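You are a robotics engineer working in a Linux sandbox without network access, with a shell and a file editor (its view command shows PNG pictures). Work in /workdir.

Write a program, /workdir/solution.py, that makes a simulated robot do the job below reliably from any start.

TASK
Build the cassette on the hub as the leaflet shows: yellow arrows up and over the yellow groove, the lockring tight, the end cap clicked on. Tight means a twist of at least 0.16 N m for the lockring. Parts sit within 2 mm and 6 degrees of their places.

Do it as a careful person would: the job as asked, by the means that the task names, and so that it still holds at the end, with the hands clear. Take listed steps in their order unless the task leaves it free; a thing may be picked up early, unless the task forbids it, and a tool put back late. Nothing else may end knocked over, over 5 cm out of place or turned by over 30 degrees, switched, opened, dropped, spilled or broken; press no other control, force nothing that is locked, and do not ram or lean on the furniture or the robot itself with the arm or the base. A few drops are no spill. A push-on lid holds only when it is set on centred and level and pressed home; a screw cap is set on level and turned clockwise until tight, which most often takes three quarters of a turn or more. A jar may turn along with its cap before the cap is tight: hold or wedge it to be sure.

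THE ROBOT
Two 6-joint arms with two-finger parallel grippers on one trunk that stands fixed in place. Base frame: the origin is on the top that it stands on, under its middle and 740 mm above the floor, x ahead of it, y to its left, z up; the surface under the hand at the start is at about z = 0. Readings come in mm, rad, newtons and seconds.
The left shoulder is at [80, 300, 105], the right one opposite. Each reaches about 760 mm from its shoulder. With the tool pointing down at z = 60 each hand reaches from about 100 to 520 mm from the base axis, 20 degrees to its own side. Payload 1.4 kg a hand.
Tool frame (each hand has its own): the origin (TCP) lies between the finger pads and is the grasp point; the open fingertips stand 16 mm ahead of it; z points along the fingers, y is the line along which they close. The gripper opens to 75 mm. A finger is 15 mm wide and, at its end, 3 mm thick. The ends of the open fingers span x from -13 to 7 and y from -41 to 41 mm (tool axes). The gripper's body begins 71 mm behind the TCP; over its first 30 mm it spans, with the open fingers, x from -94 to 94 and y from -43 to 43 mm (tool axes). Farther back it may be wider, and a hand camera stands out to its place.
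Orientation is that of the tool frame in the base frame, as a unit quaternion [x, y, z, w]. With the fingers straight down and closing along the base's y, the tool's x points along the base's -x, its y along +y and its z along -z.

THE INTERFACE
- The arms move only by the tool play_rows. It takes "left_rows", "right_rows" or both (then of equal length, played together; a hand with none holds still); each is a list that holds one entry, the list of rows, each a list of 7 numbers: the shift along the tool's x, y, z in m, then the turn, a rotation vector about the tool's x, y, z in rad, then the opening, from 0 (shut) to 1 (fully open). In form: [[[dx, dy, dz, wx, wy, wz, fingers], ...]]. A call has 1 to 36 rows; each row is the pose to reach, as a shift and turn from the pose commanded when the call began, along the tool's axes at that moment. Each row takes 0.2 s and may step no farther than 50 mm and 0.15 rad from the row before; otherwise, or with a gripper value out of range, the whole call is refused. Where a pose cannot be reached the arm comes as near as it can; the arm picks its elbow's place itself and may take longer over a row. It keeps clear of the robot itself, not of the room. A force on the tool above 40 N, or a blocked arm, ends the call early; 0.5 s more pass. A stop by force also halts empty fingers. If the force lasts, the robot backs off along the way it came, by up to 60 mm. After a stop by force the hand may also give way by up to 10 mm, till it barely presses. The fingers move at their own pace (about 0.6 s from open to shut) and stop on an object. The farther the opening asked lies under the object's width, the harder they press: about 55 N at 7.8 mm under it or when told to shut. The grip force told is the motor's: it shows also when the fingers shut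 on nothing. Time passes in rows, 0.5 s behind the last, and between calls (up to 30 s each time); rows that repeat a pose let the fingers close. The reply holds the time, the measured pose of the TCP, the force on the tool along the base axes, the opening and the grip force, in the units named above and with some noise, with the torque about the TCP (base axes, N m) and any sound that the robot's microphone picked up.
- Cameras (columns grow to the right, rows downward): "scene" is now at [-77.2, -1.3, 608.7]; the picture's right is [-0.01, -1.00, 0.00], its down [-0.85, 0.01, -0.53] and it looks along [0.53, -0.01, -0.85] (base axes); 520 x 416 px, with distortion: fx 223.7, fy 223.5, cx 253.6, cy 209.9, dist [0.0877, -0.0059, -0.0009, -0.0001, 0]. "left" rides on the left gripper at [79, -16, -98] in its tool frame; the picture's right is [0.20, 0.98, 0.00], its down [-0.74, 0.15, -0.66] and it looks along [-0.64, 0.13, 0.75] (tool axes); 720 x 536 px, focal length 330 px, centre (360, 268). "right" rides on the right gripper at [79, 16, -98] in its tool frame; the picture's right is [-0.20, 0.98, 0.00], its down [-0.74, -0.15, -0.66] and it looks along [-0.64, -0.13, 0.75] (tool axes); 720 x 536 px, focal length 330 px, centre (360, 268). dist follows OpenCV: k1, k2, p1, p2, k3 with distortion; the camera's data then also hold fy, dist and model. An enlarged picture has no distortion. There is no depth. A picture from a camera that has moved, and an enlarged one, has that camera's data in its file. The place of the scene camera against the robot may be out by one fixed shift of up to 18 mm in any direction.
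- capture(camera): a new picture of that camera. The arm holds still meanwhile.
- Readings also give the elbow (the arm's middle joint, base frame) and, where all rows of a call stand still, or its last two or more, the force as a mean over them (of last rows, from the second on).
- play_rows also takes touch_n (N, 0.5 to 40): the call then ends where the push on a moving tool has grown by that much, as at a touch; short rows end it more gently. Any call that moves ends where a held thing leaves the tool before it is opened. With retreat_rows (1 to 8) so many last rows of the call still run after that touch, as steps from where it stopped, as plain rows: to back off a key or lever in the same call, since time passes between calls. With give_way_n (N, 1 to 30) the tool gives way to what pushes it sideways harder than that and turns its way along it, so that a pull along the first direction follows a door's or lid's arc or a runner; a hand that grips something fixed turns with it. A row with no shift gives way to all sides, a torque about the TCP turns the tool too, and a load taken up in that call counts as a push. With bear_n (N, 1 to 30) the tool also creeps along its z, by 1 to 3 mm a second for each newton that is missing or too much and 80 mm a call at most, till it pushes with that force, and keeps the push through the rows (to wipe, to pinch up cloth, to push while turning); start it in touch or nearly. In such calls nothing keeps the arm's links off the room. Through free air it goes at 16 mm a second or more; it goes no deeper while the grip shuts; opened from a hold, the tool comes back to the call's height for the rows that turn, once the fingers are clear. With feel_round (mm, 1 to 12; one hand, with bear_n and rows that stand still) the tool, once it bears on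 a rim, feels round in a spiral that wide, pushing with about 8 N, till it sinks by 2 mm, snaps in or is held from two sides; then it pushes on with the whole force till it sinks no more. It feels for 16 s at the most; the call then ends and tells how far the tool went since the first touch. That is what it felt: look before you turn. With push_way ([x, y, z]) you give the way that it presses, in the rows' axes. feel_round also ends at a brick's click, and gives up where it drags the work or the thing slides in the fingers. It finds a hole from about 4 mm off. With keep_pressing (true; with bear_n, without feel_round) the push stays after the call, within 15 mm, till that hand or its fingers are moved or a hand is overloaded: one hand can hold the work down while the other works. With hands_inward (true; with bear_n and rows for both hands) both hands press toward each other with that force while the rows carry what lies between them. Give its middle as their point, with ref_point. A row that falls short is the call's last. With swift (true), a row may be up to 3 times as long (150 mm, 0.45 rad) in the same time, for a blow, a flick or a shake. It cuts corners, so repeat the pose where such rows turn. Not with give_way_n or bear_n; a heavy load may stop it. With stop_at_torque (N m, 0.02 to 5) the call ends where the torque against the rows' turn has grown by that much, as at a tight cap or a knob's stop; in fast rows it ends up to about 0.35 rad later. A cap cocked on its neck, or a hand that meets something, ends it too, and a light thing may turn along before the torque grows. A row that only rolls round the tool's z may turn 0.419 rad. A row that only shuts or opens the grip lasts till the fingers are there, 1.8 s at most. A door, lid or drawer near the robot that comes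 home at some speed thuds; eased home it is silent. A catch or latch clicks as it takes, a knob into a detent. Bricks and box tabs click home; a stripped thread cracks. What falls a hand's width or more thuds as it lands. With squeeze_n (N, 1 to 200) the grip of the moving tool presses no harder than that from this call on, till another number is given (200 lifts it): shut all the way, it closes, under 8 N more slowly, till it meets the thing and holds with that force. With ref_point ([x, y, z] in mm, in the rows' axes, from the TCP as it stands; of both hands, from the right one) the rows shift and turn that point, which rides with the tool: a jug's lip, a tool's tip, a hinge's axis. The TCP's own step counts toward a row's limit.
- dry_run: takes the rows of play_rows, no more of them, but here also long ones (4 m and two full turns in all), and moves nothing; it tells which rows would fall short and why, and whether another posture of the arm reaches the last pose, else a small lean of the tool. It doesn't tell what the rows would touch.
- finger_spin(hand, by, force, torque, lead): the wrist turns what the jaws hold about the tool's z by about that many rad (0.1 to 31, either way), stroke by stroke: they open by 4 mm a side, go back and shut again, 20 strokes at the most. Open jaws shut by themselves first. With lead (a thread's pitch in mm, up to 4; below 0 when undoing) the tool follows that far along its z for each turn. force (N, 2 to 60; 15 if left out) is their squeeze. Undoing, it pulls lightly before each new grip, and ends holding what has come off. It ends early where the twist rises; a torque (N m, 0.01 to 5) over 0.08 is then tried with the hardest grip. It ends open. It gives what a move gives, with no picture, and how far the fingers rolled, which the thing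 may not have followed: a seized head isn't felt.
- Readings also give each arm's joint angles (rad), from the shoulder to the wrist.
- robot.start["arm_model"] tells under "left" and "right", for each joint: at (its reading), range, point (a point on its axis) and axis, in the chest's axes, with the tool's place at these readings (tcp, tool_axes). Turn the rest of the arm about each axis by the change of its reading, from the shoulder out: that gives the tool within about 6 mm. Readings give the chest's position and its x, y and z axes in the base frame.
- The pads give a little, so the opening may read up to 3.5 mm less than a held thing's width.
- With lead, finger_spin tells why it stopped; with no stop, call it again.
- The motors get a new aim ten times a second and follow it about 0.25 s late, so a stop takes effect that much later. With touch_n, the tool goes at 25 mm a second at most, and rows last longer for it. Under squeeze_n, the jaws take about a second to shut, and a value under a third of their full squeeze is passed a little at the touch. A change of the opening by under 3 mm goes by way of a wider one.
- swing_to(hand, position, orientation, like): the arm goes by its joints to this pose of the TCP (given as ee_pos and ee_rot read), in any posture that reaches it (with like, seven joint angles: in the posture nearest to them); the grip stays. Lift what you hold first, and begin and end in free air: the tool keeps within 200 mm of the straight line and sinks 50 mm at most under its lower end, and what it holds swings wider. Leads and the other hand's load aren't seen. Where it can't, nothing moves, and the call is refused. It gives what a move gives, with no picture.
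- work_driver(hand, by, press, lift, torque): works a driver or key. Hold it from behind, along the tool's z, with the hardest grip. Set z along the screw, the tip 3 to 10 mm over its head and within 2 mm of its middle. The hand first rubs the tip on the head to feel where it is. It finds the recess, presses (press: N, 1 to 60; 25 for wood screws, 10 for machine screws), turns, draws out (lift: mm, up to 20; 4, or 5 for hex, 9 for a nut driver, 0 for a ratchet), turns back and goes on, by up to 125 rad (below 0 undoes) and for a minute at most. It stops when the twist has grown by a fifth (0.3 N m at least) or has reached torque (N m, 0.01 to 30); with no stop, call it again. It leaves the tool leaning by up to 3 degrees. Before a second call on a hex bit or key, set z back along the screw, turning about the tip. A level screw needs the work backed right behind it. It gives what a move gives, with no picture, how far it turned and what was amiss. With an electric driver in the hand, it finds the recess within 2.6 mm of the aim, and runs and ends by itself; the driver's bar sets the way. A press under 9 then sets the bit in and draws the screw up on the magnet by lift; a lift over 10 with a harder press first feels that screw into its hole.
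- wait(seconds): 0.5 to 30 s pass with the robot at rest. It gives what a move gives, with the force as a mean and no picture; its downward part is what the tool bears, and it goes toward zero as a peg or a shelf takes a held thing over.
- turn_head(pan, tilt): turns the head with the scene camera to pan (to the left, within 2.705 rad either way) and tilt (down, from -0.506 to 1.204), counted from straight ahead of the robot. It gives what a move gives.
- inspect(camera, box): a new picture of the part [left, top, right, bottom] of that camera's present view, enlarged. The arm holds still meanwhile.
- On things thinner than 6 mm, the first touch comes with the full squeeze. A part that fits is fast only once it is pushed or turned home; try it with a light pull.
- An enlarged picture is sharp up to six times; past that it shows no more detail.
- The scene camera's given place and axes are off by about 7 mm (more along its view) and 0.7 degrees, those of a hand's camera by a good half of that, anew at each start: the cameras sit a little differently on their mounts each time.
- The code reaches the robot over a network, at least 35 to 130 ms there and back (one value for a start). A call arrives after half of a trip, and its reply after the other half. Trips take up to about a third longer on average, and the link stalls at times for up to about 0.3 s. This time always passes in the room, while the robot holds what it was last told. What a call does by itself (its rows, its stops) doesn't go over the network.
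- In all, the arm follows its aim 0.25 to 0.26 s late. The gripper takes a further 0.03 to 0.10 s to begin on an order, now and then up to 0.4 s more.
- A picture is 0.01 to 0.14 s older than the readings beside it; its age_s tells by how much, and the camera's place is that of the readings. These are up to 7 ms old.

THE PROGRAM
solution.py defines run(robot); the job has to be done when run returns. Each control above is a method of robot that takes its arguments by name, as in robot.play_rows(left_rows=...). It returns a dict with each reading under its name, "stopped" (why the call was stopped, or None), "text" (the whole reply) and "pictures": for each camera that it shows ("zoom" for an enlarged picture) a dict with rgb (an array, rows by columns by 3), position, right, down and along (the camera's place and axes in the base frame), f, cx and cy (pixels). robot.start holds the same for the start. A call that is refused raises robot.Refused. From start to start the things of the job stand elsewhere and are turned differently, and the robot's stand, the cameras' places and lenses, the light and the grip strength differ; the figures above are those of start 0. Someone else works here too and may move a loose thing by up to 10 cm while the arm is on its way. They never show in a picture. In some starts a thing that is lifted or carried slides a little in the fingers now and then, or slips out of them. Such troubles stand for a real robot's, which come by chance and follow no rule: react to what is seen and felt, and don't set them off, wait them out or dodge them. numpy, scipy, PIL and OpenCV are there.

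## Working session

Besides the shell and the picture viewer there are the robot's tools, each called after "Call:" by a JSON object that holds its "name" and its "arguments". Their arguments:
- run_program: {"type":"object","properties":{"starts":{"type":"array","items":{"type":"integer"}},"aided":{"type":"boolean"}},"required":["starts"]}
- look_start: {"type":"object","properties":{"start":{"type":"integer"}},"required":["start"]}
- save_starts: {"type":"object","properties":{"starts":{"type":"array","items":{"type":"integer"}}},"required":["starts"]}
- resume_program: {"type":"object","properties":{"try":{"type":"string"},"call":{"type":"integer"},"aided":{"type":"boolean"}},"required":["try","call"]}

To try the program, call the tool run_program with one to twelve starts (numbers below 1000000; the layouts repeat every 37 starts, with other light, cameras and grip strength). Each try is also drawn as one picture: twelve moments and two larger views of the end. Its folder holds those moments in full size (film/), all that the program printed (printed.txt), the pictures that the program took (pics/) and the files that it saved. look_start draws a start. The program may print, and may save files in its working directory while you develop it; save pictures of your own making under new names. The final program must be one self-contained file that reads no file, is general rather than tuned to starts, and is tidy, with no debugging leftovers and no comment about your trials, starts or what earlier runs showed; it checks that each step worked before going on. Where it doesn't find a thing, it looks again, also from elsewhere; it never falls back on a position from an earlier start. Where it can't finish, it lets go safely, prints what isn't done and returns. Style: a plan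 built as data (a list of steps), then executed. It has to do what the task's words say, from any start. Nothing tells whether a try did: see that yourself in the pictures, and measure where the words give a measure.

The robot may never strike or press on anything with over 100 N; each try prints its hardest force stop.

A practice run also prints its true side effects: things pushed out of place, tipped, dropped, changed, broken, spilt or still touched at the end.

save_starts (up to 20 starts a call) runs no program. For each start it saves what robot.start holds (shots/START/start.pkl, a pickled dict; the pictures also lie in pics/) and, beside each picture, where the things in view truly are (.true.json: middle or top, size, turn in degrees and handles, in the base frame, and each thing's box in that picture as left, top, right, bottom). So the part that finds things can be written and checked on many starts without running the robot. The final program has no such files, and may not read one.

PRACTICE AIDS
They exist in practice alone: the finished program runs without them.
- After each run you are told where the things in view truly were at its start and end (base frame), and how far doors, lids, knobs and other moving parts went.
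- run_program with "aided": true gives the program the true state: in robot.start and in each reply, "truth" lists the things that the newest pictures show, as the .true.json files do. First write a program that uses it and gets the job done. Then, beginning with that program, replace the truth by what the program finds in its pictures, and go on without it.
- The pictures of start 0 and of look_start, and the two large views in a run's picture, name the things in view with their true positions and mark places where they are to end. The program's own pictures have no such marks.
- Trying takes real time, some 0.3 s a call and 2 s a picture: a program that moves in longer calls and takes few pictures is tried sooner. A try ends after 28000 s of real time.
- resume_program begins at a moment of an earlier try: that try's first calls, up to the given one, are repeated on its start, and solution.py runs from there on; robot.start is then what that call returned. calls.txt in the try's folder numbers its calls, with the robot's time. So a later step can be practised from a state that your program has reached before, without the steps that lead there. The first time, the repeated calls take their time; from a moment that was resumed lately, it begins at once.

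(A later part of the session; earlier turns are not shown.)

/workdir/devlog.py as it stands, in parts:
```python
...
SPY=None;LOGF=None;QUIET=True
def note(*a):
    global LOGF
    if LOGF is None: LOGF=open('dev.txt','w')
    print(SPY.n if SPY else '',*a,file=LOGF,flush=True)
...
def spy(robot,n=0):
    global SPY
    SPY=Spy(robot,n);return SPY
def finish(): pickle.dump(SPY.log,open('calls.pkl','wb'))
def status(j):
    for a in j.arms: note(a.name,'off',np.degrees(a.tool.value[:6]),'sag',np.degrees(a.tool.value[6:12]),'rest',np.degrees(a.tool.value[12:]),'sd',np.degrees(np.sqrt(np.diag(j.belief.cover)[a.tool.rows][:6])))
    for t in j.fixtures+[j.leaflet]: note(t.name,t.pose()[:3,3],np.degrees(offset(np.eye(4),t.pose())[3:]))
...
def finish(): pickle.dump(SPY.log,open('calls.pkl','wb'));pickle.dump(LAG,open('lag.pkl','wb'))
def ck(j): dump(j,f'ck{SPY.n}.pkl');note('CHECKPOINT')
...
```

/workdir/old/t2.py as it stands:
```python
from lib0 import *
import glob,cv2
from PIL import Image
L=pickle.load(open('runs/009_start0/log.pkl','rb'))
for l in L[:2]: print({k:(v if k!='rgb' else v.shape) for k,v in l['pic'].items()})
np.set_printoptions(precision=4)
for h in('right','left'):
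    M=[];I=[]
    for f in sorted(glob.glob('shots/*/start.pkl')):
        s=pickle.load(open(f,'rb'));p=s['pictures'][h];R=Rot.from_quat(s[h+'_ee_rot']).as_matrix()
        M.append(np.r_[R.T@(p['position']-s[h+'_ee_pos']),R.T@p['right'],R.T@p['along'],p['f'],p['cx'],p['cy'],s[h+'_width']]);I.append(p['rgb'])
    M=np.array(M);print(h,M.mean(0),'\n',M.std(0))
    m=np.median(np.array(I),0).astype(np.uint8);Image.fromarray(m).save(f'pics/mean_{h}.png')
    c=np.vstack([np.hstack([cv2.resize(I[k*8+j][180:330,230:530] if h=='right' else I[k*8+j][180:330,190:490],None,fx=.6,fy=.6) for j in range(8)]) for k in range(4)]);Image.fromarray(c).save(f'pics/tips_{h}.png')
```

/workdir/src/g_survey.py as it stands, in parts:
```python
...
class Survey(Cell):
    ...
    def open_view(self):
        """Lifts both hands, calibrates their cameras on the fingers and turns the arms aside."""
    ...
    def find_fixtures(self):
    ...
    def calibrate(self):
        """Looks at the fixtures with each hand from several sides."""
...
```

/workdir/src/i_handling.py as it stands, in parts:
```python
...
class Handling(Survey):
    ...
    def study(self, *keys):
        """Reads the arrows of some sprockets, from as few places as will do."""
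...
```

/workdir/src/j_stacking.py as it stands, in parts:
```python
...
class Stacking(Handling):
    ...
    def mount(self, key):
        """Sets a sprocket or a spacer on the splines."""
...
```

```bash
cd /workdir; cat src/k_finding.py devlog.py x5.py t5.py t.py t2.py load.py build.py
```

```text
# ------------------------------------------------------------------------------------- finding

class Finding(Stacking):
    """Finds parts that lie loose."""

    def ground_at(self, point):
        """What lies under a point: the table or a base plate, and the height of its top."""
        for plate in (self.stand, self.tray, self.rack):
            if (np.abs(apply(inv(plate.pose()), point)[:2]) < plate.shape.bulk[0][3:5]).all():
                return plate, apply(plate.pose(), (0, 0, PLATE))[2]
        return self.table, self.table.pose()[2, 3]

    def blobs(self, picture, part):
        """Places on the bench where a patch of the part's colour and about its size shows, likeliest first."""
        shape, eye, found = part.shape, picture.camera.pose()[:3, 3], []
        mask = cv2.morphologyEx((picture.colour(shape.colour) > 0.5).astype(np.uint8), cv2.MORPH_CLOSE, np.ones((3, 3)))
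        _, _, stats, middles = cv2.connectedComponentsWithStats(mask)
        for area, pixel in zip(stats[1:, 4], middles[1:]):
            point = picture.ground(pixel, self.table.pose()[2, 3] + shape.height / 2)
            point = picture.ground(pixel, self.ground_at(point)[1] + shape.height / 2)
            seen = apply(inv(picture.camera.pose()), point)
            share = area * (seen[2] / picture.focal) ** 2 * seen[2] / norm(seen) / (3 * shape.radius ** 2)
            x, y, _ = apply(inv(self.stand.pose()), point)
            if seen[2] > 0 and 0.15 < share < 2.5 and -290 < x < 290 and -560 < y < 400:
                if not self.hidden(point[None], eye, part)[0] and (np.hypot(x + 33, y) > 7 or share > 0.6):
                    found.append((abs(np.log(share)), point))
        return [point for _, point in sorted(found, key=lambda entry: entry[0])]

    def identify(self, arm, part, point):
        """Tries the ways in which a part can lie near a point against a close picture."""
        shape = part.shape
        picture = self.picture(arm.camera, point, shape.radius + 14)
        middle = shift(0, 0, -shape.height / 2)
        ways = [(np.eye(4), 0.03), (rx(180), 0)] + [(rz(yaw) @ ry(25), 0) for yaw in range(0, 360, 90)]
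        ways += [(rz(yaw) @ ry(90), 0) for yaw in range(0, 360, 30)]
        kept, best = self.belief.keep(), (0.42, None)
        for k, (turn, bonus) in enumerate(ways):
            part.put(self.table, inv(self.table.pose()) @ shift(*point) @ turn @ middle, spread(4, (3, 3, 0)) if k < 2 else spread(5, (14, 14, 0)))
            if self.recognise(picture, part) and self.quality[part] + bonus > best[0]:
                best = self.quality[part] + bonus, self.belief.keep()
            self.belief.restore(kept)
        if best[1]:
            self.belief.restore(best[1])
            part.lost = False

    def open_side(self, point):
        """The direction from which a point near the hub is best seen."""
        away = np.r_[point[:2] - self.hub.pose()[:2, 3], 0]
        return unit(away) * np.clip(1 - norm(away) / 160, 0, 1) + (0, 0, 1)

    def examine(self, part, point):
        """Has a close look at a place."""
        arm = self.nearer_arm(point + (0, -60, 0))
        try:
            self.go(arm, self.viewpoint(arm, point, 190, self.open_side(point) + (-0.3, 0, 0)), SLIT)
        except Trouble:
            return
        picture = self.picture(arm.camera)
        self.fit([picture], self.fixtures)
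        for near in [near for near in self.blobs(picture, part) if norm(near - point) < 130][:3]:
            if part.lost:
                self.identify(arm, part, near)

    def overviews(self, part):
        """Pictures of the bench: from the head first, then from the hands wherever nothing was seen yet."""
        stand = self.stand.pose()
        unseen = apply(stand, level(grid(np.arange(-270, 271, 15), np.arange(-540, 381, 15)), PLATE + 6))
        behind = apply(inv(self.leaflet.parent.pose()), unseen)
        unseen = unseen[((behind[:, 0] < 0) | (np.abs(behind[:, 1]) > LEAFLET[0] / 2)) & (self.room_at(unseen, part) > 5)]
        for arm in self.arms:
            arm.travel(RESTING)
        for k in range(18):
            if k < 3:
                picture = self.picture(self.scene, apply(stand, (0, (0, -330, 250)[k], 0)), 240)
            else:
                wanted = np.exp(-0.5 * norm((unseen - stand[:3, 3] - (0, -80, 0)) / (150, 300, 1e3)) ** 2)
                point = unseen[(np.exp(-0.5 * (distances(unseen, unseen) / 60) ** 2) @ wanted).argmax()]
                unseen, arm = unseen[norm(unseen - point) > 25], self.nearer_arm(point + (0, -60, 0))
                try:
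                    self.go(arm, self.viewpoint(arm, point, 300, self.open_side(point)), SLIT)
                except Trouble:
                    continue
                picture = self.picture(arm.camera)
                self.fit([picture], self.fixtures)
            eye = picture.camera.pose()
            near = (apply(inv(eye), unseen)[:, 2] > 50) & (norm(unseen - eye[:3, 3]) < 1.8 * picture.focal)
            unseen = unseen[~(near & picture.inside(picture.project(unseen), 15) & ~self.hidden(unseen, eye[:3, 3], part))]
            yield picture
            if len(unseen) < 3:
                return

    def find(self, part):
        """Looks for a loose part until it is recognised from near by."""
        part.lost = True
        for picture in self.overviews(part):
            for point in self.blobs(picture, part)[:3]:
                self.examine(part, point)
                if not part.lost:
                    return
        raise Trouble(f"the {part.name} is not to be found")
import pickle,os,time,sys
from PIL import Image
np.set_printoptions(precision=2,suppress=True,linewidth=190)
class Spy:
    def __init__(s,r,n=0): s.r=r;s.start=r.start;s.n=n;s.Refused=r.Refused;s.log=[];s.pics=[]
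    def __getattr__(s,k):
        def f(**a):
            s.n+=1;t=time.time();rep=getattr(s.r,k)(**a)
            s.log.append((s.n,k,a,{x:v for x,v in rep.items() if x!='pictures'},time.time()-t))
            for p in rep.get('pictures',{}).values(): s.lastpic=(s.n,p)
            if rep.get('stopped'): note('STOPPED',k,rep['stopped'])
            if k!='inspect':
                for l in rep['text'].split('\n'):
                    if (':' not in l[:24] and 'allow a turn' not in l) or 'sound' in l or 'heard' in l: note('  text:',l[:300])
            return rep
        return f
SPY=None;LOGF=None;QUIET=True
def note(*a):
    global LOGF
    if LOGF is None: LOGF=open('dev.txt','w')
    print(SPY.n if SPY else '',*a,file=LOGF,flush=True)
class Pk(pickle.Pickler):
    def persistent_id(s,o):
        if isinstance(o,Spy): return 'ROBOT'
        if isinstance(o,type) and globals().get(o.__name__) is o and o.__module__==Spy.__module__: return o.__name__
        if isinstance(o,Picture): return 'PIC'
class Un(pickle.Unpickler):
    def persistent_load(s,k): return SPY if k=='ROBOT' else None if k=='PIC' else globals()[k]
def dump(o,f):
    with open(f,'wb') as h: Pk(h).dump(o)
def undump(f): return Un(open(f,'rb')).load()
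def overlay(pic,things,hidden):
    im=pic.rgb.copy()
    for t in things:
        s=Sight(pic,t,hidden)
        for u,v in pic.pixels(apply(s.view(),s.points)): cv2.circle(im,(int((u-.5)*16),int((v-.5)*16)),18,(0,255,0),-1,cv2.LINE_AA,4)
    return im
_fit=Cell.fit;_picture=Cell.picture
def picture(self,*a,**k):
    p=_picture(self,*a,**k);p.n=SPY.n;p.data={x:v for x,v in SPY.lastpic[1].items() if x!='rgb'};os.makedirs('raw',exist_ok=True);cv2.imwrite(f'raw/{p.n:04d}.png',p.rgb[...,::-1],[cv2.IMWRITE_PNG_COMPRESSION,1]);return p
def fit(self,pictures,things,least=None):
    t=time.time();os.makedirs('fit',exist_ok=True);tag=f'fit/{pictures[-1].n:04d}'
    while os.path.exists(tag+'.pkl'): tag+='b'
    dump((self,[(p.n,p.data,p.camera) for p in pictures],things,least),tag+'.pkl')
    cam=pictures[0].camera;before=[inv(cam.pose())@x.pose() for x in things]
    ok=_fit(self,pictures,things,least)
    note('fit',[p.camera.name+'x%.1f'%(p.focal/p.camera.focal) for p in pictures],'OK' if ok else 'REJECTED',' '.join('%s q%.2f d%.1f/%.1f'%(x.name[:9],self.quality[x],norm(offset(b,inv(cam.pose())@x.pose())[:3]),np.degrees(norm(offset(b,inv(cam.pose())@x.pose())[3:]))) for x,b in zip(things,before) if self.quality[x]),'t%.1f'%(time.time()-t))
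    Image.fromarray(np.hstack([cv2.resize(overlay(p,things,self.hidden),(720,536)) for p in pictures])).save(tag+'.jpg',quality=88)
    return ok
Cell.fit=fit;Cell.picture=picture
def spy(robot,n=0):
    global SPY
    SPY=Spy(robot,n);return SPY
def finish(): pickle.dump(SPY.log,open('calls.pkl','wb'))
def status(j):
    for a in j.arms: note(a.name,'off',np.degrees(a.tool.value[:6]),'sag',np.degrees(a.tool.value[6:12]),'rest',np.degrees(a.tool.value[12:]),'sd',np.degrees(np.sqrt(np.diag(j.belief.cover)[a.tool.rows][:6])))
    for t in j.fixtures+[j.leaflet]: note(t.name,t.pose()[:3,3],np.degrees(offset(np.eye(4),t.pose())[3:]))
def resumed(robot):
    f=open('/workdir/resume.txt').read().split()[0];spy(robot,int(f.split('ck')[-1].split('.')[0]));j=undump('/workdir/runs/'+f)
    if 'Job' in globals(): j.__class__=Job
    if 'reshape' in globals(): reshape(j)
    return j
def loadpic(run,n,d,cam):
    d=dict(d);d['rgb']=np.array(Image.open(f'/workdir/runs/{run}/raw/{n:04d}.png').convert('RGB'));p=Picture(d,cam);p.n=n;p.data=d;return p
def loadfit(run,tag):
    j,ps,th,least=undump(f'/workdir/runs/{run}/fit/{tag}.pkl');return j,[loadpic(run,*p) for p in ps],th,least
def deg(o): return np.r_[o[:3],np.degrees(o[3:])]
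def reshape(j):
    for t in j.things: t.shape.screen=getattr(t.shape,'screen',None)
    j.leaflet.shape=leaflet_shape();j.things[0].shape=post_shape()
    old=[t for t in j.things if t.name.startswith('next work')]
    for t in old: t.shape=Shape()
    old[0].shape=neighbours_shape();old[0].parent=j.stand
    if 'lockring' not in j.parts:
        for key, shape in (("lockring", lockring_shape()), ("end cap", cap_shape())):
            j.parts[key] = j.add(key, shape, j.table, np.eye(4), spread(0, 0));j.parts[key].lost = True
    j.hub.shape=freehub_shape();j.tray.shape=tray_shape();j.stand.shape=stand_shape();j.rack.shape=rack_shape()
    for k,t in j.parts.items():
        if k[0]=='s': t.shape=spacer_shape()
        elif k=='lockring': t.shape=lockring_shape()
        elif k=='end cap': t.shape=cap_shape()
        elif k[0] in '12': t.shape=sprocket_shape(int(k),SPACER if int(k)<13 else 0)
_play=Arm.play;LAG=[]
def play(self,aims,opening=None,**o):
    a0,q0=self.aim,self.tool.q;r=_play(self,aims,opening,**o);LAG.append((SPY.n,self.side,a0,q0,np.array(aims),self.tool.q,self.force,self.torque,o))
    note('   play',self.name[0],len(aims),'lag',np.degrees(np.array(aims)[-1]-self.tool.q),'F',self.force,'w',self.width,'g',self.grip,o or '',np.r_[self.cell.error(self.held)] if self.held and hasattr(self.cell,'error') and norm(self.cell.error(self.held)[0])<45 else '');return r
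Arm.play=play
def finish(): pickle.dump(SPY.log,open('calls.pkl','wb'));pickle.dump(LAG,open('lag.pkl','wb'))
def ck(j): dump(j,f'ck{SPY.n}.pkl');note('CHECKPOINT')
_watch=Stacking.watch
def watch(self,part,*a,**k):
    b=np.r_[self.error(part)];g=part.value;_watch(self,part,*a,**k)
    note('WATCH',part.name,b,'->',np.r_[self.error(part)],'dG',deg(offset(g,part.value)))
Stacking.watch=watch
def traced(cls,name,ckpt=False):
    f=getattr(cls,name)
    def g(self,*a,**k):
        if ckpt: ck(self)
        note('>>',name,*[getattr(x,'name',x if isinstance(x,str) else '') for x in a],'t',next((c[3]['clock'] for c in SPY.log[::-1] if 'clock' in c[3]),0) if SPY else 0);r=f(self,*a,**k)
        if isinstance(r,(bool,np.bool_)): note('<<',name,r)
        return r
    setattr(cls,name,g)
for c,n in((Handling,'take'),(Handling,'hand_over'),(Stacking,'bring'),(Stacking,'thread'),(Stacking,'let_down'),(Stacking,'seated'),(Finding,'find'),(Finding,'examine'),(Finding,'identify')): traced(c,n)
class Job(Finding): pass
def run(robot):
    j=Job(spy(robot));t=time.time()
    try:
        j.open_view();j.find_fixtures();j.calibrate();status(j);ck(j)
        for k in('lockring','end cap'):
            try:
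                j.find(k);p=j.parts[k];T=inv(j.stand.pose())@p.pose();g=placing_grips(p.shape)
                print(k,p.pose()[:3,3].round(),'axis',T[:3,2],'q %.2f'%j.quality[p],[round(float(j.choose(p,g,j.rate_picks(a,p,g),j.rate_places(a,p,g))[0]),2) for a in j.arms])
            except Trouble as e: print(k,e)
        j.study('14','13','12','11');j.study('25','23','21','19','17','15');ck(j)
        print([round(np.degrees(offset(np.eye(4),j.parts[k].value)[5])) for k in('14','13','12','11')])
    finally: finish();print('real',round(time.time()-t),'clock',[c[3]['clock'] for c in SPY.log if 'clock' in c[3]][-1])
exec(open('load.py').read())
class Job(Finding): pass
import glob
LOGF=open('/dev/null','w');Cell.fit=_fit
Finding.identify=Finding.identify
T=[]
for d in sorted(glob.glob('runs/019_start*')):
  run=d[5:]
  for what in('end cap','lockring'):
    n=[int(l.split()[0])+1 for l in open(d+'/dev.txt') if 'identify' in l and what in l][-1]
    j,ps,th,least=loadfit(run,'%04d'%n);j.__class__=Job;reshape(j);p=ps[0];part=j.parts[what];point=apply(part.pose(),(0,0,part.shape.height/2))
    j.picture=lambda *a:p;Q=[]
    def rec(pic,part,f=j.recognise):
        ok=f(pic,part);Q.append('%.2f%s'%(j.quality[part],'' if ok else 'x') );return ok
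    j.recognise=rec;part.lost=True;arm=[a for a in j.arms if a.camera is p.camera][0]
    j.identify(arm,part,point)
    print(run[4:],what,part.lost,part.pose()[:3,3].round(),part.pose()[:3,2],Q[:2],max(Q[2:6]),max(Q[6:]))
    if what=='end cap': T.append(cv2.resize(overlay(p,[part],j.hidden)[38:498,130:590],(300,300),interpolation=cv2.INTER_AREA))
Image.fromarray(np.vstack([np.hstack(T[i:i+4]) for i in range(0,12,4)])).save('/tmp/m.png')
exec(open('load.py').read())
class Job(Finding): pass
LOGF=sys.stdout
def shifted(dx,dy):
  j=undump('runs/014_start0/ck37.pkl');j.__class__=Job;reshape(j)
  for t in j.things:
    if t.parent and t.parent.parent is j.table and t in j.fixtures+[j.leaflet]: t.parent.value=shift(dx,dy,0)@t.parent.value
  return j
A=lambda H:np.degrees(np.arctan2(H[...,1,3],H[...,0,3])).round()
if __name__=='__main__':
 for dx,dy in((0,-250),(0,-350),(-150,-350)):
  j=shifted(dx,dy)
  print(dx,dy,j.hub.pose()[:3,3],[np.degrees(a.tool.true()-a.tool.q) for a in j.arms])
  for k in('25','23','15'):
    p=j.parts[k];g=placing_grips(p.shape)
    for a in j.arms:
      for nm,r in(('pick',j.rate_picks(a,p,g)),('place',j.rate_places(a,g))):
        s=''
        for st in np.unique(g.styles):
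          m=(g.styles==st)&np.isfinite(r)
          if m.any(): s+=' %d:[%d..%d n%d best %.1f@%d]'%(st,A(g.poses[m]).min(),A(g.poses[m]).max(),m.sum(),r[m].max(),A(g.poses[m])[r[m].argmax()])
        print(k,a.name,nm,s)
exec(open('t.py').read().split("if __name__")[0])
def take(self,arm,part,g): print('  take',arm.name,g.sides().round(),g.styles,self.rate_picks(arm,part,g[None]),end='')
def ho(self,giver,part,pick,place,pose): print(' -> ',place.sides().round(),place.styles,pose[:3,3].round(),end='')
Job.take=take;Job.hand_over=ho
for dx,dy in((0,0),(0,-250),(0,-300),(0,-350),(-50,-350),(-100,-350),(-150,-350)):
  j=shifted(dx,dy);print(dx,dy)
  for k in('25','23','21','19','17','15'):
    p=j.parts[k];t=time.time();print(k,end='')
    a,g=j.fetch(p);print(' place',a.name,j.rate_places(a,p,g[None]),round(time.time()-t,1))
    p.put(j.hub,shift(0,0,j.stack_top())@SEAT_TURN,spread(0,0));s=j.parts['s%d'%((27-int(k))//2)]
    s.put(j.hub,shift(0,0,j.stack_top())@SEAT_TURN,spread(0,0))
import glob
for _f in sorted(glob.glob('/workdir/src/*.py'))+['/workdir/devlog.py']: exec(compile(open(_f).read(),_f,'exec'))
import sys,glob
s=''.join(open(f).read() for f in sorted(glob.glob('/workdir/src/*.py')))
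for f in sys.argv[1:]: s+='\n\n'+open(f).read()
open('/workdir/solution.py','w').write(s)
```

```bash
cd /workdir; timeout 550 python t2.py 2>&1 | cut -c1-220
```

```text
0 0
25  take left 5.0 870.0 [0.93] place left [0.85] 0.3
23  take left 5.0 885.0 [0.98] place left [0.94] 0.3
21  take left -0.0 900.0 [1.19] place left [1.32] 0.3
19  take left -0.0 900.0 [1.35] place left [1.34] 0.3
17  take left -5.0 -900.0 [1.38] place left [1.42] 0.3
15  take left -0.0 900.0 [1.46] place left [1.39] 0.3
0 -250
25  take left 35.0 900.0 [1.7] ->  150.0 900.0 [378.  45. 309.] ->  -15.0 885.0 [289. -22. 315.] place left [1.56] 1.6
23  take right -15.0 900.0 [1.44] ->  -115.0 900.0 [401. 138. 225.] place left [1.26] 0.9
21  take right -20.0 -900.0 [1.65] ->  -105.0 900.0 [330. -51. 330.] place left [1.59] 1.1
19  take right -15.0 -900.0 [1.7] ->  -100.0 900.0 [336. 127. 333.] place left [1.63] 1.0
17  take right -15.0 -900.0 [1.65] ->  -100.0 900.0 [377.  53. 238.] place left [1.63] 1.1
15  take right -15.0 -900.0 [1.7] ->  -105.0 -900.0 [374.  46. 291.] place left [1.63] 1.2
0 -300
25  take left 35.0 900.0 [1.7] ->  165.0 -900.0 [409.  48. 223.] ->  -35.0 885.0 [313. -14. 262.] place left [1.56] 1.6
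23  take left 50.0 900.0 [1.7] ->  155.0 900.0 [345. 128. 216.] ->  -40.0 -900.0 [228. -48. 337.] place left [1.63] 1.6
21  take right -15.0 900.0 [1.56] ->  -100.0 900.0 [420.  33. 243.] place left [1.63] 1.3
19  take right -15.0 -900.0 [1.7] ->  -100.0 900.0 [ 397. -212.  311.] place left [1.63] 1.9
17  take right -15.0 -900.0 [1.68] ->  -100.0 -900.0 [415.  26. 192.] place left [1.63] 1.3
15  take right -20.0 -900.0 [1.7] ->  -110.0 -900.0 [390. -10. 337.] place left [1.63] 1.2
0 -350
25  take left 35.0 900.0 [1.7] ->  165.0 -900.0 [298.  50. 278.] ->  -35.0 900.0 [307. -11. 329.] place left [1.6] 1.7
23  take left 50.0 900.0 [1.7] ->  -180.0 900.0 [416. 151. 338.] ->  -35.0 885.0 [330. 136. 335.] place left [1.53] 1.8
21  take right -10.0 900.0 [1.47] ->  -95.0 885.0 [391. -34. 285.] place left [1.31] 1.3
19  take right -20.0 -900.0 [1.7] ->  -115.0 -900.0 [371. -44. 211.] place left [1.5] 1.4
17  take right -45.0 915.0 [1.33] place right [0.7] 0.2
15  take right 15.0 -900.0 [1.39] place right [1.08] 0.2
-50 -350
25  take left 35.0 900.0 [1.7] ->  150.0 900.0 [311.  60. 190.] ->  -30.0 900.0 [235. -33. 326.] place left [1.63] 1.6
23  take left 55.0 900.0 [1.7] ->  155.0 900.0 [373.  -6. 338.] ->  -35.0 900.0 [295.  -2. 324.] place left [1.56] 1.6
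21  take right -10.0 -900.0 [1.45] ->  -95.0 900.0 [339.  55. 270.] place left [1.63] 0.8
19  take right -30.0 -900.0 [1.7] ->  -115.0 -900.0 [406.  56. 249.] place left [1.63] 1.1
17  take right -15.0 -900.0 [1.7] ->  -115.0 -900.0 [ 396. -139.  319.] place left [1.63] 1.1
15  take right -15.0 -900.0 [1.55] ->  -105.0 -900.0 [411.   9. 332.] place left [1.63] 1.0
-100 -350
25  take left 30.0 900.0 [1.7] ->  155.0 900.0 [319. 115. 261.] ->  -40.0 885.0 [261.  37. 293.] place left [1.42] 1.2
23  take left 55.0 900.0 [1.7] ->  170.0 900.0 [251.  63. 253.] ->  -35.0 900.0 [234.  64. 317.] place left [1.55] 1.3
21  take right -10.0 -900.0 [1.39] ->  -105.0 900.0 [367. -91. 276.] place left [1.63] 1.0
19  take right -25.0 -900.0 [1.7] ->  -115.0 -900.0 [ 351. -119.  328.] place left [1.63] 1.1
17  take right -35.0 -900.0 [1.7] ->  -120.0 -900.0 [ 365. -122.  283.] place left [1.63] 0.9
15  take right -10.0 -900.0 [1.45] ->  -100.0 -900.0 [365.  -5. 215.] place left [1.63] 1.0
-150 -350
25  take right -30.0 -900.0 [1.7] ->  -115.0 900.0 [ 365. -144.  337.] place left [1.6] 1.0
23  take right -15.0 -900.0 [1.34] ->  -115.0 900.0 [335.  -0. 286.] place left [1.6] 1.3
21  take right -10.0 -900.0 [1.28] ->  -95.0 900.0 [350.  -4. 328.] place left [1.63] 1.1
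19  take right -20.0 -900.0 [1.7] ->  -120.0 -900.0 [ 392. -187.  308.] place left [1.63] 1.2
17  take right -15.0 -900.0 [1.7] ->  -120.0 -900.0 [335.  11. 321.] place left [1.63] 1.7
15  take right -10.0 -900.0 [1.32] ->  -115.0 900.0 [243.  11. 295.] place left [1.63] 1.9
```

```bash
cd /workdir; cat > x6.py <<'E'
class Job(Finding): pass
ORDER='25 s1 23 s2 21 s3 19 s4 17 s5 15 s6 14 s7 13 12 11'.split()
def clock(): return [c[3]['clock'] for c in SPY.log if 'clock' in c[3]][-1]
def run(robot):
    j=Job(spy(robot));t=time.time();k=''
    try:
        j.open_view();j.find_fixtures();j.calibrate();status(j);ck(j)
        j.study('14','13','12','11');j.study('25','23','21','19','17','15')
        for k in ORDER:
            ck(j);note('=====',k);j.mount(k)
        ck(j);k='done'
    except Trouble as e: print(k,'TROUBLE',e);note('TROUBLE',e)
    finally: finish();print(k,'real',round(time.time()-t),'clock',clock())
E
python build.py devlog.py x6.py; python -c "import solution"
```

```text
(no output)
```

Call:
{"name": "run_program", "arguments": {"starts": [0,12,15,1]}}

```text
start 0: the program crashed; ended at 138 s after 89 calls; force stops 0; side effects: cst is still touched; cst does not stay where it was left; picture: runs/020_start0/film.png
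truly, at the start (base frame, mm): twenty-five tooth sprocket middle [387.0, 243.0, 61.0], turned 90.0 degrees; cassette spacer middle [256.0, -210.0, 25.0], turned -90.0 degrees; twenty-three tooth sprocket middle [388.0, 128.0, 57.0], turned 90.0 degrees; cassette spacer middle [256.0, -350.0, 25.0], turned -90.0 degrees; twenty-one tooth sprocket middle [333.0, 128.0, 53.0], turned 90.0 degrees; cassette spacer middle [328.0, -140.0, 25.0], turned -90.0 degrees; nineteen tooth sprocket middle [278.0, 243.0, 49.0], turned 90.0 degrees; cassette spacer middle [328.0, -280.0, 25.0], turned -90.0 degrees; seventeen tooth sprocket middle [333.0, 243.0, 44.0], turned 90.0 degrees; cassette spacer middle [400.0, -140.0, 25.0], turned -90.0 degrees; fifteen tooth sprocket middle [278.0, 128.0, 40.0], turned 90.0 degrees; cassette spacer middle [400.0, -280.0, 25.0], turned -90.0 degrees; fourteen tooth sprocket middle [328.0, -210.0, 25.0], turned -122.0 degrees; cassette spacer middle [400.0, -350.0, 25.0], turned -90.0 degrees; thirteen tooth sprocket middle [256.0, -140.0, 25.0], turned -99.0 degrees; twelve tooth sprocket middle [328.0, -350.0, 26.0], turned -76.0 degrees
truly, at the end (base frame, mm): twenty-five tooth sprocket middle [349.0, -30.0, 142.0], turned -90.0 degrees; cassette spacer middle [256.0, -210.0, 25.0], turned -90.0 degrees; twenty-three tooth sprocket middle [388.0, 128.0, 57.0], turned 90.0 degrees; cassette spacer middle [256.0, -350.0, 25.0], turned -90.0 degrees; twenty-one tooth sprocket middle [333.0, 128.0, 53.0], turned 90.0 degrees; cassette spacer middle [328.0, -140.0, 25.0], turned -90.0 degrees; cassette spacer middle [328.0, -280.0, 25.0], turned -90.0 degrees; seventeen tooth sprocket middle [333.0, 243.0, 44.0], turned 90.0 degrees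; cassette spacer middle [400.0, -140.0, 25.0], turned -90.0 degrees; fifteen tooth sprocket middle [278.0, 128.0, 40.0], turned 90.0 degrees; cassette spacer middle [400.0, -280.0, 25.0], turned -90.0 degrees; fourteen tooth sprocket middle [328.0, -210.0, 25.0], turned -122.0 degrees; cassette spacer middle [400.0, -350.0, 25.0], turned -90.0 degrees; thirteen tooth sprocket middle [256.0, -140.0, 25.0], turned -99.0 degrees; twelve tooth sprocket middle [328.0, -350.0, 26.0], turned -76.0 degrees; eleven tooth sprocket middle [256.0, -280.0, 26.0], turned -53.0 degrees
25 real 216 clock 137.7
Traceback (most recent call last):
  File "solution.py", line 1965, in run
    ck(j);note('=====',k);j.mount(k)
                          ~~~~~~~^^^
  File "solution.py", line 1743, in mount
    self.thread(arm, part, max(-4.0, self.stack_top() + 0.7))
    ~~~~~~~~~~~^^^^^^^^^^^^^^^^^^^^^^^^^^^^^^^^^^^^^^^^^^^^^^
  File "solution.py", line 1949, in g
    note('>>',name,*[getattr(x,'name',x if isinstance(x,str) else '') for x in a],'t',next((c[3]['clock'] for c in SPY.log[::-1] if 'clock' in c[3]),0) if SPY else 0);r=f(self,*a,**k)
                                                                                                                                                                         ~^^^^^^^^^^^^^
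  File "solution.py", line 1681, in thread
    stir = np.c_[polar(np.minimum(0.3 + steps / 12, (25 - steps) / 4), 72 * steps), -np.maximum(1, steps - 20)]
                 ~~~~~^^^^^^^^^^^^^^^^^^^^^^^^^^^^^^^^^^^^^^^^^^^^^^^^^^^^^^^^^^^^
  File "solution.py", line 510, in polar
    return radius * np.stack([np.cos(np.radians(degrees)), np.sin(np.radians(degrees))], -1)
           ~~~~~~~^~~~~~~~~~~~~~~~~~~~~~~~~~~~~~~~~~~~~~~~~~~~~~~~~~~~~~~~~~~~~~~~~~~~~~~~~~
ValueError: operands could not be broadcast together with shapes (24,) (24,2)

start 12: the program crashed; ended at 163 s after 88 calls; force stops 0; side effects: cst is still touched; picture: runs/020_start12/film.png
truly, at the start (base frame, mm): twenty-five tooth sprocket middle [237.0, -107.0, 61.0], turned 90.0 degrees; cassette spacer middle [106.0, -560.0, 25.0], turned -90.0 degrees; twenty-three tooth sprocket middle [238.0, -222.0, 57.0], turned 90.0 degrees; cassette spacer middle [106.0, -700.0, 25.0], turned -90.0 degrees; twenty-one tooth sprocket middle [183.0, -222.0, 53.0], turned 90.0 degrees; cassette spacer middle [178.0, -490.0, 25.0], turned -90.0 degrees; nineteen tooth sprocket middle [128.0, -107.0, 49.0], turned 90.0 degrees; cassette spacer middle [178.0, -630.0, 25.0], turned -90.0 degrees; seventeen tooth sprocket middle [183.0, -107.0, 44.0], turned 90.0 degrees; cassette spacer middle [250.0, -490.0, 25.0], turned -90.0 degrees; fifteen tooth sprocket middle [128.0, -222.0, 40.0], turned 90.0 degrees; cassette spacer middle [250.0, -630.0, 25.0], turned -90.0 degrees; fourteen tooth sprocket middle [178.0, -560.0, 25.0], turned -122.0 degrees; cassette spacer middle [250.0, -700.0, 25.0], turned -90.0 degrees; thirteen tooth sprocket middle [106.0, -490.0, 25.0], turned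 -99.0 degrees; twelve tooth sprocket middle [178.0, -700.0, 26.0], turned -76.0 degrees
truly, at the end (base frame, mm): twenty-five tooth sprocket middle [197.0, -379.0, 142.0], turned -90.0 degrees; cassette spacer middle [106.0, -560.0, 25.0], turned -90.0 degrees; twenty-three tooth sprocket middle [238.0, -222.0, 57.0], turned 90.0 degrees; twenty-one tooth sprocket middle [183.0, -222.0, 53.0], turned 90.0 degrees; cassette spacer middle [178.0, -490.0, 25.0], turned -90.0 degrees; nineteen tooth sprocket middle [128.0, -107.0, 49.0], turned 90.0 degrees; seventeen tooth sprocket middle [183.0, -107.0, 44.0], turned 90.0 degrees; fifteen tooth sprocket middle [128.0, -222.0, 40.0], turned 90.0 degrees; fourteen tooth sprocket middle [178.0, -560.0, 25.0], turned -122.0 degrees; thirteen tooth sprocket middle [106.0, -490.0, 25.0], turned -99.0 degrees; lockring middle [324.0, -285.0, 6.0], turned 136.0 degrees; axle end cap middle [349.0, -171.0, 8.0], turned -136.0 degrees; leaflet middle [482.0, -380.0, 133.0], turned -90.0 degrees; hex driver middle [268.0, 47.0, 76.0], turned -90.0 degrees; dust shield middle [126.0, 38.0, 21.0], turned -90.0 degrees; lower pulley middle [208.0, 57.0, 22.0], turned -90.0 degrees
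25 real 257 clock 162.8
Traceback (most recent call last):
  File "solution.py", line 1965, in run
    ck(j);note('=====',k);j.mount(k)
                          ~~~~~~~^^^
  File "solution.py", line 1743, in mount
    self.thread(arm, part, max(-4.0, self.stack_top() + 0.7))
    ~~~~~~~~~~~^^^^^^^^^^^^^^^^^^^^^^^^^^^^^^^^^^^^^^^^^^^^^^
  File "solution.py", line 1949, in g
    note('>>',name,*[getattr(x,'name',x if isinstance(x,str) else '') for x in a],'t',next((c[3]['clock'] for c in SPY.log[::-1] if 'clock' in c[3]),0) if SPY else 0);r=f(self,*a,**k)
                                                                                                                                                                         ~^^^^^^^^^^^^^
  File "solution.py", line 1681, in thread
    stir = np.c_[polar(np.minimum(0.3 + steps / 12, (25 - steps) / 4), 72 * steps), -np.maximum(1, steps - 20)]
                 ~~~~~^^^^^^^^^^^^^^^^^^^^^^^^^^^^^^^^^^^^^^^^^^^^^^^^^^^^^^^^^^^^
  File "solution.py", line 510, in polar
    return radius * np.stack([np.cos(np.radians(degrees)), np.sin(np.radians(degrees))], -1)
           ~~~~~~~^~~~~~~~~~~~~~~~~~~~~~~~~~~~~~~~~~~~~~~~~~~~~~~~~~~~~~~~~~~~~~~~~~~~~~~~~~
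ValueError: operands could not be broadcast together with shapes (24,) (24,2)

start 15: the program crashed; ended at 192 s after 108 calls; force stops 0; side effects: cst is still touched; picture: runs/020_start15/film.png
truly, at the start (base frame, mm): twenty-five tooth sprocket middle [387.0, -107.0, 61.0], turned 90.0 degrees; cassette spacer middle [256.0, -560.0, 25.0], turned -90.0 degrees; twenty-three tooth sprocket middle [388.0, -222.0, 57.0], turned 90.0 degrees; cassette spacer middle [256.0, -700.0, 25.0], turned -90.0 degrees; twenty-one tooth sprocket middle [333.0, -222.0, 53.0], turned 90.0 degrees; cassette spacer middle [328.0, -490.0, 25.0], turned -90.0 degrees; nineteen tooth sprocket middle [278.0, -107.0, 49.0], turned 90.0 degrees; cassette spacer middle [328.0, -630.0, 25.0], turned -90.0 degrees; seventeen tooth sprocket middle [333.0, -107.0, 44.0], turned 90.0 degrees; cassette spacer middle [400.0, -490.0, 25.0], turned -90.0 degrees; fifteen tooth sprocket middle [278.0, -222.0, 40.0], turned 90.0 degrees; cassette spacer middle [400.0, -630.0, 25.0], turned -90.0 degrees; fourteen tooth sprocket middle [328.0, -560.0, 25.0], turned -122.0 degrees; cassette spacer middle [400.0, -700.0, 25.0], turned -90.0 degrees; thirteen tooth sprocket middle [256.0, -490.0, 25.0], turned -99.0 degrees; twelve tooth sprocket middle [328.0, -700.0, 26.0], turned -76.0 degrees
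truly, at the end (base frame, mm): twenty-five tooth sprocket middle [348.0, -380.0, 122.0], turned -90.0 degrees; cassette spacer middle [256.0, -560.0, 25.0], turned -90.0 degrees; twenty-three tooth sprocket middle [388.0, -222.0, 57.0], turned 90.0 degrees; cassette spacer middle [256.0, -700.0, 25.0], turned -90.0 degrees; twenty-one tooth sprocket middle [333.0, -222.0, 53.0], turned 90.0 degrees; cassette spacer middle [328.0, -490.0, 25.0], turned -90.0 degrees; cassette spacer middle [328.0, -630.0, 25.0], turned -90.0 degrees; seventeen tooth sprocket middle [333.0, -107.0, 44.0], turned 90.0 degrees; cassette spacer middle [400.0, -490.0, 25.0], turned -90.0 degrees; cassette spacer middle [400.0, -630.0, 25.0], turned -90.0 degrees; fourteen tooth sprocket middle [328.0, -560.0, 25.0], turned -122.0 degrees; cassette spacer middle [400.0, -700.0, 25.0], turned -90.0 degrees; thirteen tooth sprocket middle [256.0, -490.0, 25.0], turned -99.0 degrees; twelve tooth sprocket middle [328.0, -700.0, 26.0], turned -76.0 degrees; eleven tooth sprocket middle [256.0, -630.0, 26.0], turned -53.0 degrees; lockring middle [430.0, -776.0, 6.0], turned -32.0 degrees
25 real 313 clock 191.5
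Traceback (most recent call last):
  File "solution.py", line 1965, in run
    ck(j);note('=====',k);j.mount(k)
                          ~~~~~~~^^^
  File "solution.py", line 1743, in mount
    self.thread(arm, part, max(-4.0, self.stack_top() + 0.7))
    ~~~~~~~~~~~^^^^^^^^^^^^^^^^^^^^^^^^^^^^^^^^^^^^^^^^^^^^^^
  File "solution.py", line 1949, in g
    note('>>',name,*[getattr(x,'name',x if isinstance(x,str) else '') for x in a],'t',next((c[3]['clock'] for c in SPY.log[::-1] if 'clock' in c[3]),0) if SPY else 0);r=f(self,*a,**k)
                                                                                                                                                                         ~^^^^^^^^^^^^^
  File "solution.py", line 1681, in thread
    stir = np.c_[polar(np.minimum(0.3 + steps / 12, (25 - steps) / 4), 72 * steps), -np.maximum(1, steps - 20)]
                 ~~~~~^^^^^^^^^^^^^^^^^^^^^^^^^^^^^^^^^^^^^^^^^^^^^^^^^^^^^^^^^^^^
  File "solution.py", line 510, in polar
    return radius * np.stack([np.cos(np.radians(degrees)), np.sin(np.radians(degrees))], -1)
           ~~~~~~~^~~~~~~~~~~~~~~~~~~~~~~~~~~~~~~~~~~~~~~~~~~~~~~~~~~~~~~~~~~~~~~~~~~~~~~~~~
ValueError: operands could not be broadcast together with shapes (24,) (24,2)

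start 1: the program crashed; ended at 129 s after 80 calls; force stops 0; side effects: cst is still touched; picture: runs/020_start1/film.png
truly, at the start (base frame, mm): twenty-five tooth sprocket middle [387.0, 243.0, 61.0], turned 90.0 degrees; cassette spacer middle [256.0, -210.0, 25.0], turned -90.0 degrees; twenty-three tooth sprocket middle [388.0, 128.0, 57.0], turned 90.0 degrees; cassette spacer middle [256.0, -350.0, 25.0], turned -90.0 degrees; twenty-one tooth sprocket middle [333.0, 128.0, 53.0], turned 90.0 degrees; cassette spacer middle [328.0, -140.0, 25.0], turned -90.0 degrees; nineteen tooth sprocket middle [278.0, 243.0, 49.0], turned 90.0 degrees; cassette spacer middle [328.0, -280.0, 25.0], turned -90.0 degrees; seventeen tooth sprocket middle [333.0, 243.0, 44.0], turned 90.0 degrees; cassette spacer middle [400.0, -140.0, 25.0], turned -90.0 degrees; fifteen tooth sprocket middle [278.0, 128.0, 40.0], turned 90.0 degrees; cassette spacer middle [400.0, -280.0, 25.0], turned -90.0 degrees; fourteen tooth sprocket middle [328.0, -210.0, 25.0], turned -122.0 degrees; cassette spacer middle [400.0, -350.0, 25.0], turned -90.0 degrees; thirteen tooth sprocket middle [256.0, -140.0, 25.0], turned -99.0 degrees; twelve tooth sprocket middle [328.0, -350.0, 26.0], turned -76.0 degrees
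truly, at the end (base frame, mm): twenty-five tooth sprocket middle [348.0, -30.0, 125.0], turned -90.0 degrees; cassette spacer middle [256.0, -210.0, 25.0], turned -90.0 degrees; twenty-three tooth sprocket middle [388.0, 128.0, 57.0], turned 90.0 degrees; cassette spacer middle [256.0, -350.0, 25.0], turned -90.0 degrees; twenty-one tooth sprocket middle [333.0, 128.0, 53.0], turned 90.0 degrees; cassette spacer middle [328.0, -140.0, 25.0], turned -90.0 degrees; cassette spacer middle [328.0, -280.0, 25.0], turned -90.0 degrees; seventeen tooth sprocket middle [333.0, 243.0, 44.0], turned 90.0 degrees; cassette spacer middle [400.0, -140.0, 25.0], turned -90.0 degrees; fifteen tooth sprocket middle [278.0, 128.0, 40.0], turned 90.0 degrees; cassette spacer middle [400.0, -280.0, 25.0], turned -90.0 degrees; fourteen tooth sprocket middle [328.0, -210.0, 25.0], turned -122.0 degrees; cassette spacer middle [400.0, -350.0, 25.0], turned -90.0 degrees; thirteen tooth sprocket middle [256.0, -140.0, 25.0], turned -99.0 degrees; twelve tooth sprocket middle [328.0, -350.0, 26.0], turned -76.0 degrees; eleven tooth sprocket middle [256.0, -280.0, 26.0], turned -53.0 degrees
25 real 195 clock 128.9
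Traceback (most recent call last):
  File "solution.py", line 1965, in run
    ck(j);note('=====',k);j.mount(k)
                          ~~~~~~~^^^
  File "solution.py", line 1743, in mount
    self.thread(arm, part, max(-4.0, self.stack_top() + 0.7))
    ~~~~~~~~~~~^^^^^^^^^^^^^^^^^^^^^^^^^^^^^^^^^^^^^^^^^^^^^^
  File "solution.py", line 1949, in g
    note('>>',name,*[getattr(x,'name',x if isinstance(x,str) else '') for x in a],'t',next((c[3]['clock'] for c in SPY.log[::-1] if 'clock' in c[3]),0) if SPY else 0);r=f(self,*a,**k)
                                                                                                                                                                         ~^^^^^^^^^^^^^
  File "solution.py", line 1681, in thread
    stir = np.c_[polar(np.minimum(0.3 + steps / 12, (25 - steps) / 4), 72 * steps), -np.maximum(1, steps - 20)]
                 ~~~~~^^^^^^^^^^^^^^^^^^^^^^^^^^^^^^^^^^^^^^^^^^^^^^^^^^^^^^^^^^^^
  File "solution.py", line 510, in polar
    return radius * np.stack([np.cos(np.radians(degrees)), np.sin(np.radians(degrees))], -1)
           ~~~~~~~^~~~~~~~~~~~~~~~~~~~~~~~~~~~~~~~~~~~~~~~~~~~~~~~~~~~~~~~~~~~~~~~~~~~~~~~~~
ValueError: operands could not be broadcast together with shapes (24,) (24,2)
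```

```bash
cd /workdir; sed -i 's/    return radius \* np.stack(\[np.cos(np.radians(degrees)), np.sin(np.radians(degrees))\], -1)/    return np.stack([radius * np.cos(np.radians(degrees)), radius * np.sin(np.radians(degrees))], -1)/' src/c_shapes.py; sed -n '/=====/,$p' runs/020_start15/dev.txt | cut -c1-210
```

```text
60 ===== 25
60 >> take left 25-tooth sprocket  t 102.4
61    play l 30 lag [ 0.22  0.53 -0.15  0.31 -0.12 -0.18] F [0.1 0.5 0.4] w 21.6 g 0.1  
62 fit ['leftx1.0'] OK hub q0.65 d4.9/0.8 tray q0.52 d7.2/0.8 rack q0.76 d3.2/0.7 t0.3
63 fit ['leftx2.4'] OK 25-tooth  q0.44 d0.7/0.2 rack q0.67 d0.6/0.1 t0.2
64    play l 6 lag [ 0.01  0.88 -0.65  0.41 -0.07 -0.18] F [ 0.5 -0.2  1.7] w 21.6 g 0.1  
65 fit ['leftx2.2'] OK 25-tooth  q0.39 d0.7/0.1 rack q0.74 d0.7/0.1 t0.2
66    play l 6 lag [ 0.22  0.23  0.15 -0.52  0.52  0.38] F [-4.9  4.5 -1.6] w 21.6 g 0.2  
67    play l 1 lag [ 0.25 -0.08  0.44 -0.72  0.46  0.43] F [-6.2  5.5 -3.2] w 21.6 g 0.0  
68    play l 1 lag [ 0.28 -0.11 -0.01  0.02  0.1   0.09] F [ 5.1 -5.2  1.5] w 21.6 g 0.1  
69    play l 1 lag [-0.01 -0.3  -0.05  0.26 -0.31 -0.08] F [ 1.8 -0.7  0. ] w 21.6 g 0.0  
70    play l 2 lag [ 0.04 -0.43  0.13 -0.06 -0.19 -0.08] F [-0.1 -0.4 -0.6] w 1.1 g 57.4 {'squeeze_n': 200} 
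71    play l 5 lag [ 0.07 -0.12 -0.   -0.51 -0.16  0.02] F [-4.   3.4 -3.1] w 1.1 g 57.8  
71 >> hand_over left 25-tooth sprocket    t 122.7
72    play l 32 lag [-0.06 -0.63  0.15 -1.43 -0.22  0.34] F [ 1.1 -0.8  0.8] w 1.1 g 56.9  
73 fit ['leftx1.0'] OK  t0.1
74 fit ['leftx1.9'] OK 25-tooth  q0.46 d1.1/0.3 t0.3
76    play r 41 lag [ 0.21  0.37 -0.18 -0.2   0.11  0.01] F [-1.4  0.3 -4.4] w 21.2 g 0.0  
77 fit ['rightx1.0'] OK  t0.1
78 fit ['rightx2.2'] OK 25-tooth  q0.50 d5.8/0.5 t0.2
79    play r 4 lag [ 0.1   0.16 -0.41  0.3   0.21 -0.17] F [-1.4 -1.4 -0.5] w 21.2 g 0.0  
80 fit ['rightx2.2'] OK 25-tooth  q0.54 d0.8/0.2 t0.3
81    play r 6 lag [ 0.18  0.07 -0.35  0.61  0.46 -0.2 ] F [-0.7 -1.6 -0.6] w 21.2 g 0.1  
82    play r 2 lag [ 0.03 -0.11 -0.41  0.85  0.03 -0.4 ] F [-2.4 -0.7 -0.3] w 1.1 g 56.4 {'squeeze_n': 200} 
83    play l 2 lag [-0.01 -0.25  0.01 -1.25 -0.19  0.21] F [ 1.7 -1.   1. ] w 22.1 g 0.1  
84    play l 7 lag [-0.15 -0.32  0.29  0.31 -0.14 -0.06] F [ 2.9 -0.3  1.4] w 22.1 g 0.1  
84 >> hand_over right 25-tooth sprocket    t 149.2
85    play r 36 lag [-0.15  0.04 -0.15 -0.51 -0.98  0.46] F [ 1.8  1.3 -0.3] w 1.1 g 57.5  
86 fit ['rightx1.0'] OK rack q0.79 d3.2/0.5 t0.2
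87 fit ['rightx2.0'] OK 25-tooth  q0.54 d1.2/0.2 t0.2
88    play l 27 lag [ 0.09  0.47  0.32 -1.    0.22  0.1 ] F [-1.3  2.   0.9] w 22.1 g 0.1  
89 fit ['leftx1.0'] OK freehub q0.50 d2.0/0.2 t0.4
90 fit ['leftx2.3'] OK 25-tooth  q0.51 d2.3/0.5 t0.3
91    play l 4 lag [ 0.24  0.63 -0.22 -0.91  0.36  0.4 ] F [-3.8  1.1 -0.2] w 22.1 g 0.0  
92 fit ['leftx2.2'] OK 25-tooth  q0.51 d0.6/0.1 t0.1
93    play l 6 lag [ 0.32  0.66 -0.21 -0.63  0.46 -0.19] F [-0.8  1.6 -0.8] w 22.1 g 0.1  
94    play l 2 lag [ 0.3   0.03 -0.19  0.27  0.57 -0.11] F [0.4 0.2 0. ] w 1.3 g 57.2 {'squeeze_n': 200} 
95    play r 2 lag [-0.02 -0.09 -0.08 -0.47 -0.29  0.38] F [-1.1  0.4 -0.5] w 22.1 g 0.1  
96    play r 7 lag [-0.15  0.05 -0.22  0.27  0.   -0.12] F [-2.3  0.2 -1.8] w 22.1 g 0.1  
96 >> bring left 25-tooth sprocket t 172.9
97    play r 17 lag [-0.32 -0.23  0.31 -0.2   0.06 -0.03] F [-0.1 -0.7  1.6] w 8.2 g 0.0  
98 fit ['rightx1.0'] OK hub q0.65 d3.0/0.7 freehub q0.65 d2.5/0.7 tray q0.79 d1.2/0.7 t0.4
99    play l 30 lag [ 0.2   0.24 -0.77 -1.02  0.32  0.44] F [-1.4  4.1 -0.9] w 1.3 g 57.0  [-1.17 -1.74 19.52 -1.84 -0.17 -0.12]
100 fit ['leftx1.0'] OK hub q0.49 d3.0/0.7 freehub q0.56 d1.6/0.7 tray q0.55 d2.3/0.7 rack q0.56 d3.9/0.7 t0.4
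102 fit ['rightx2.1', 'leftx2.9'] OK 25-tooth  q0.64 d0.5/0.6 freehub q0.53 d0.1/0.0 t0.4
102 WATCH 25-tooth sprocket [-2.43 -1.29 19.96 -2.12  0.33 -0.31] -> [-2.48 -1.68 19.77 -1.8   0.47  0.2 ] dG [-0.01 -0.36 -0.14  0.29  0.09  0.5 ]
103    play l 1 lag [ 0.19  0.26 -0.71 -1.51  0.46  0.43] F [ 0.  -1.4  1.1] w 1.3 g 56.6  [ 0.52  0.47 17.48 -0.39 -0.12 -0.16]
104    play l 3 lag [ 0.18  0.28 -0.07 -1.58  0.53  0.47] F [ 0.8  0.5 -0.6] w 1.3 g 57.0  [-0.01  1.21 10.98  0.54  0.19 -0.07]
104 >> thread left 25-tooth sprocket  t 188.1
105 fit ['rightx2.2'] OK 25-tooth  q0.67 d0.3/0.1 freehub q0.56 d0.1/0.0 t0.2
105 WATCH 25-tooth sprocket [-0.01  1.21 10.98  0.54  0.19 -0.07] -> [ 0.2   1.11 11.32  0.54  0.27 -0.01] dG [ 0.08 -0.02  0.02 -0.01  0.04  0.03]
106    play l 1 lag [ 0.04 -0.07  0.13 -1.62 -0.    0.42] F [0.2 0.3 0.9] w 1.3 g 57.0  [0.18 0.37 4.01 0.04 0.01 0.39]
107 fit ['rightx2.2'] OK 25-tooth  q0.69 d0.7/0.1 freehub q0.56 d0.1/0.0 t0.2
107 WATCH 25-tooth sprocket [0.18 0.37 4.01 0.04 0.01 0.39] -> [-0.36  0.13  4.14  0.01  0.07  0.43] dG [-0.01  0.02  0.01 -0.04  0.04 -0.03]
108    play l 6 lag [ 0.01  0.41  0.78  0.59 -0.04 -0.01] F [-0.1 -0.6  0.9] w 1.3 g 56.7  [  0.34  -0.18 -21.72  -2.56  -0.59  -0.01]
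```

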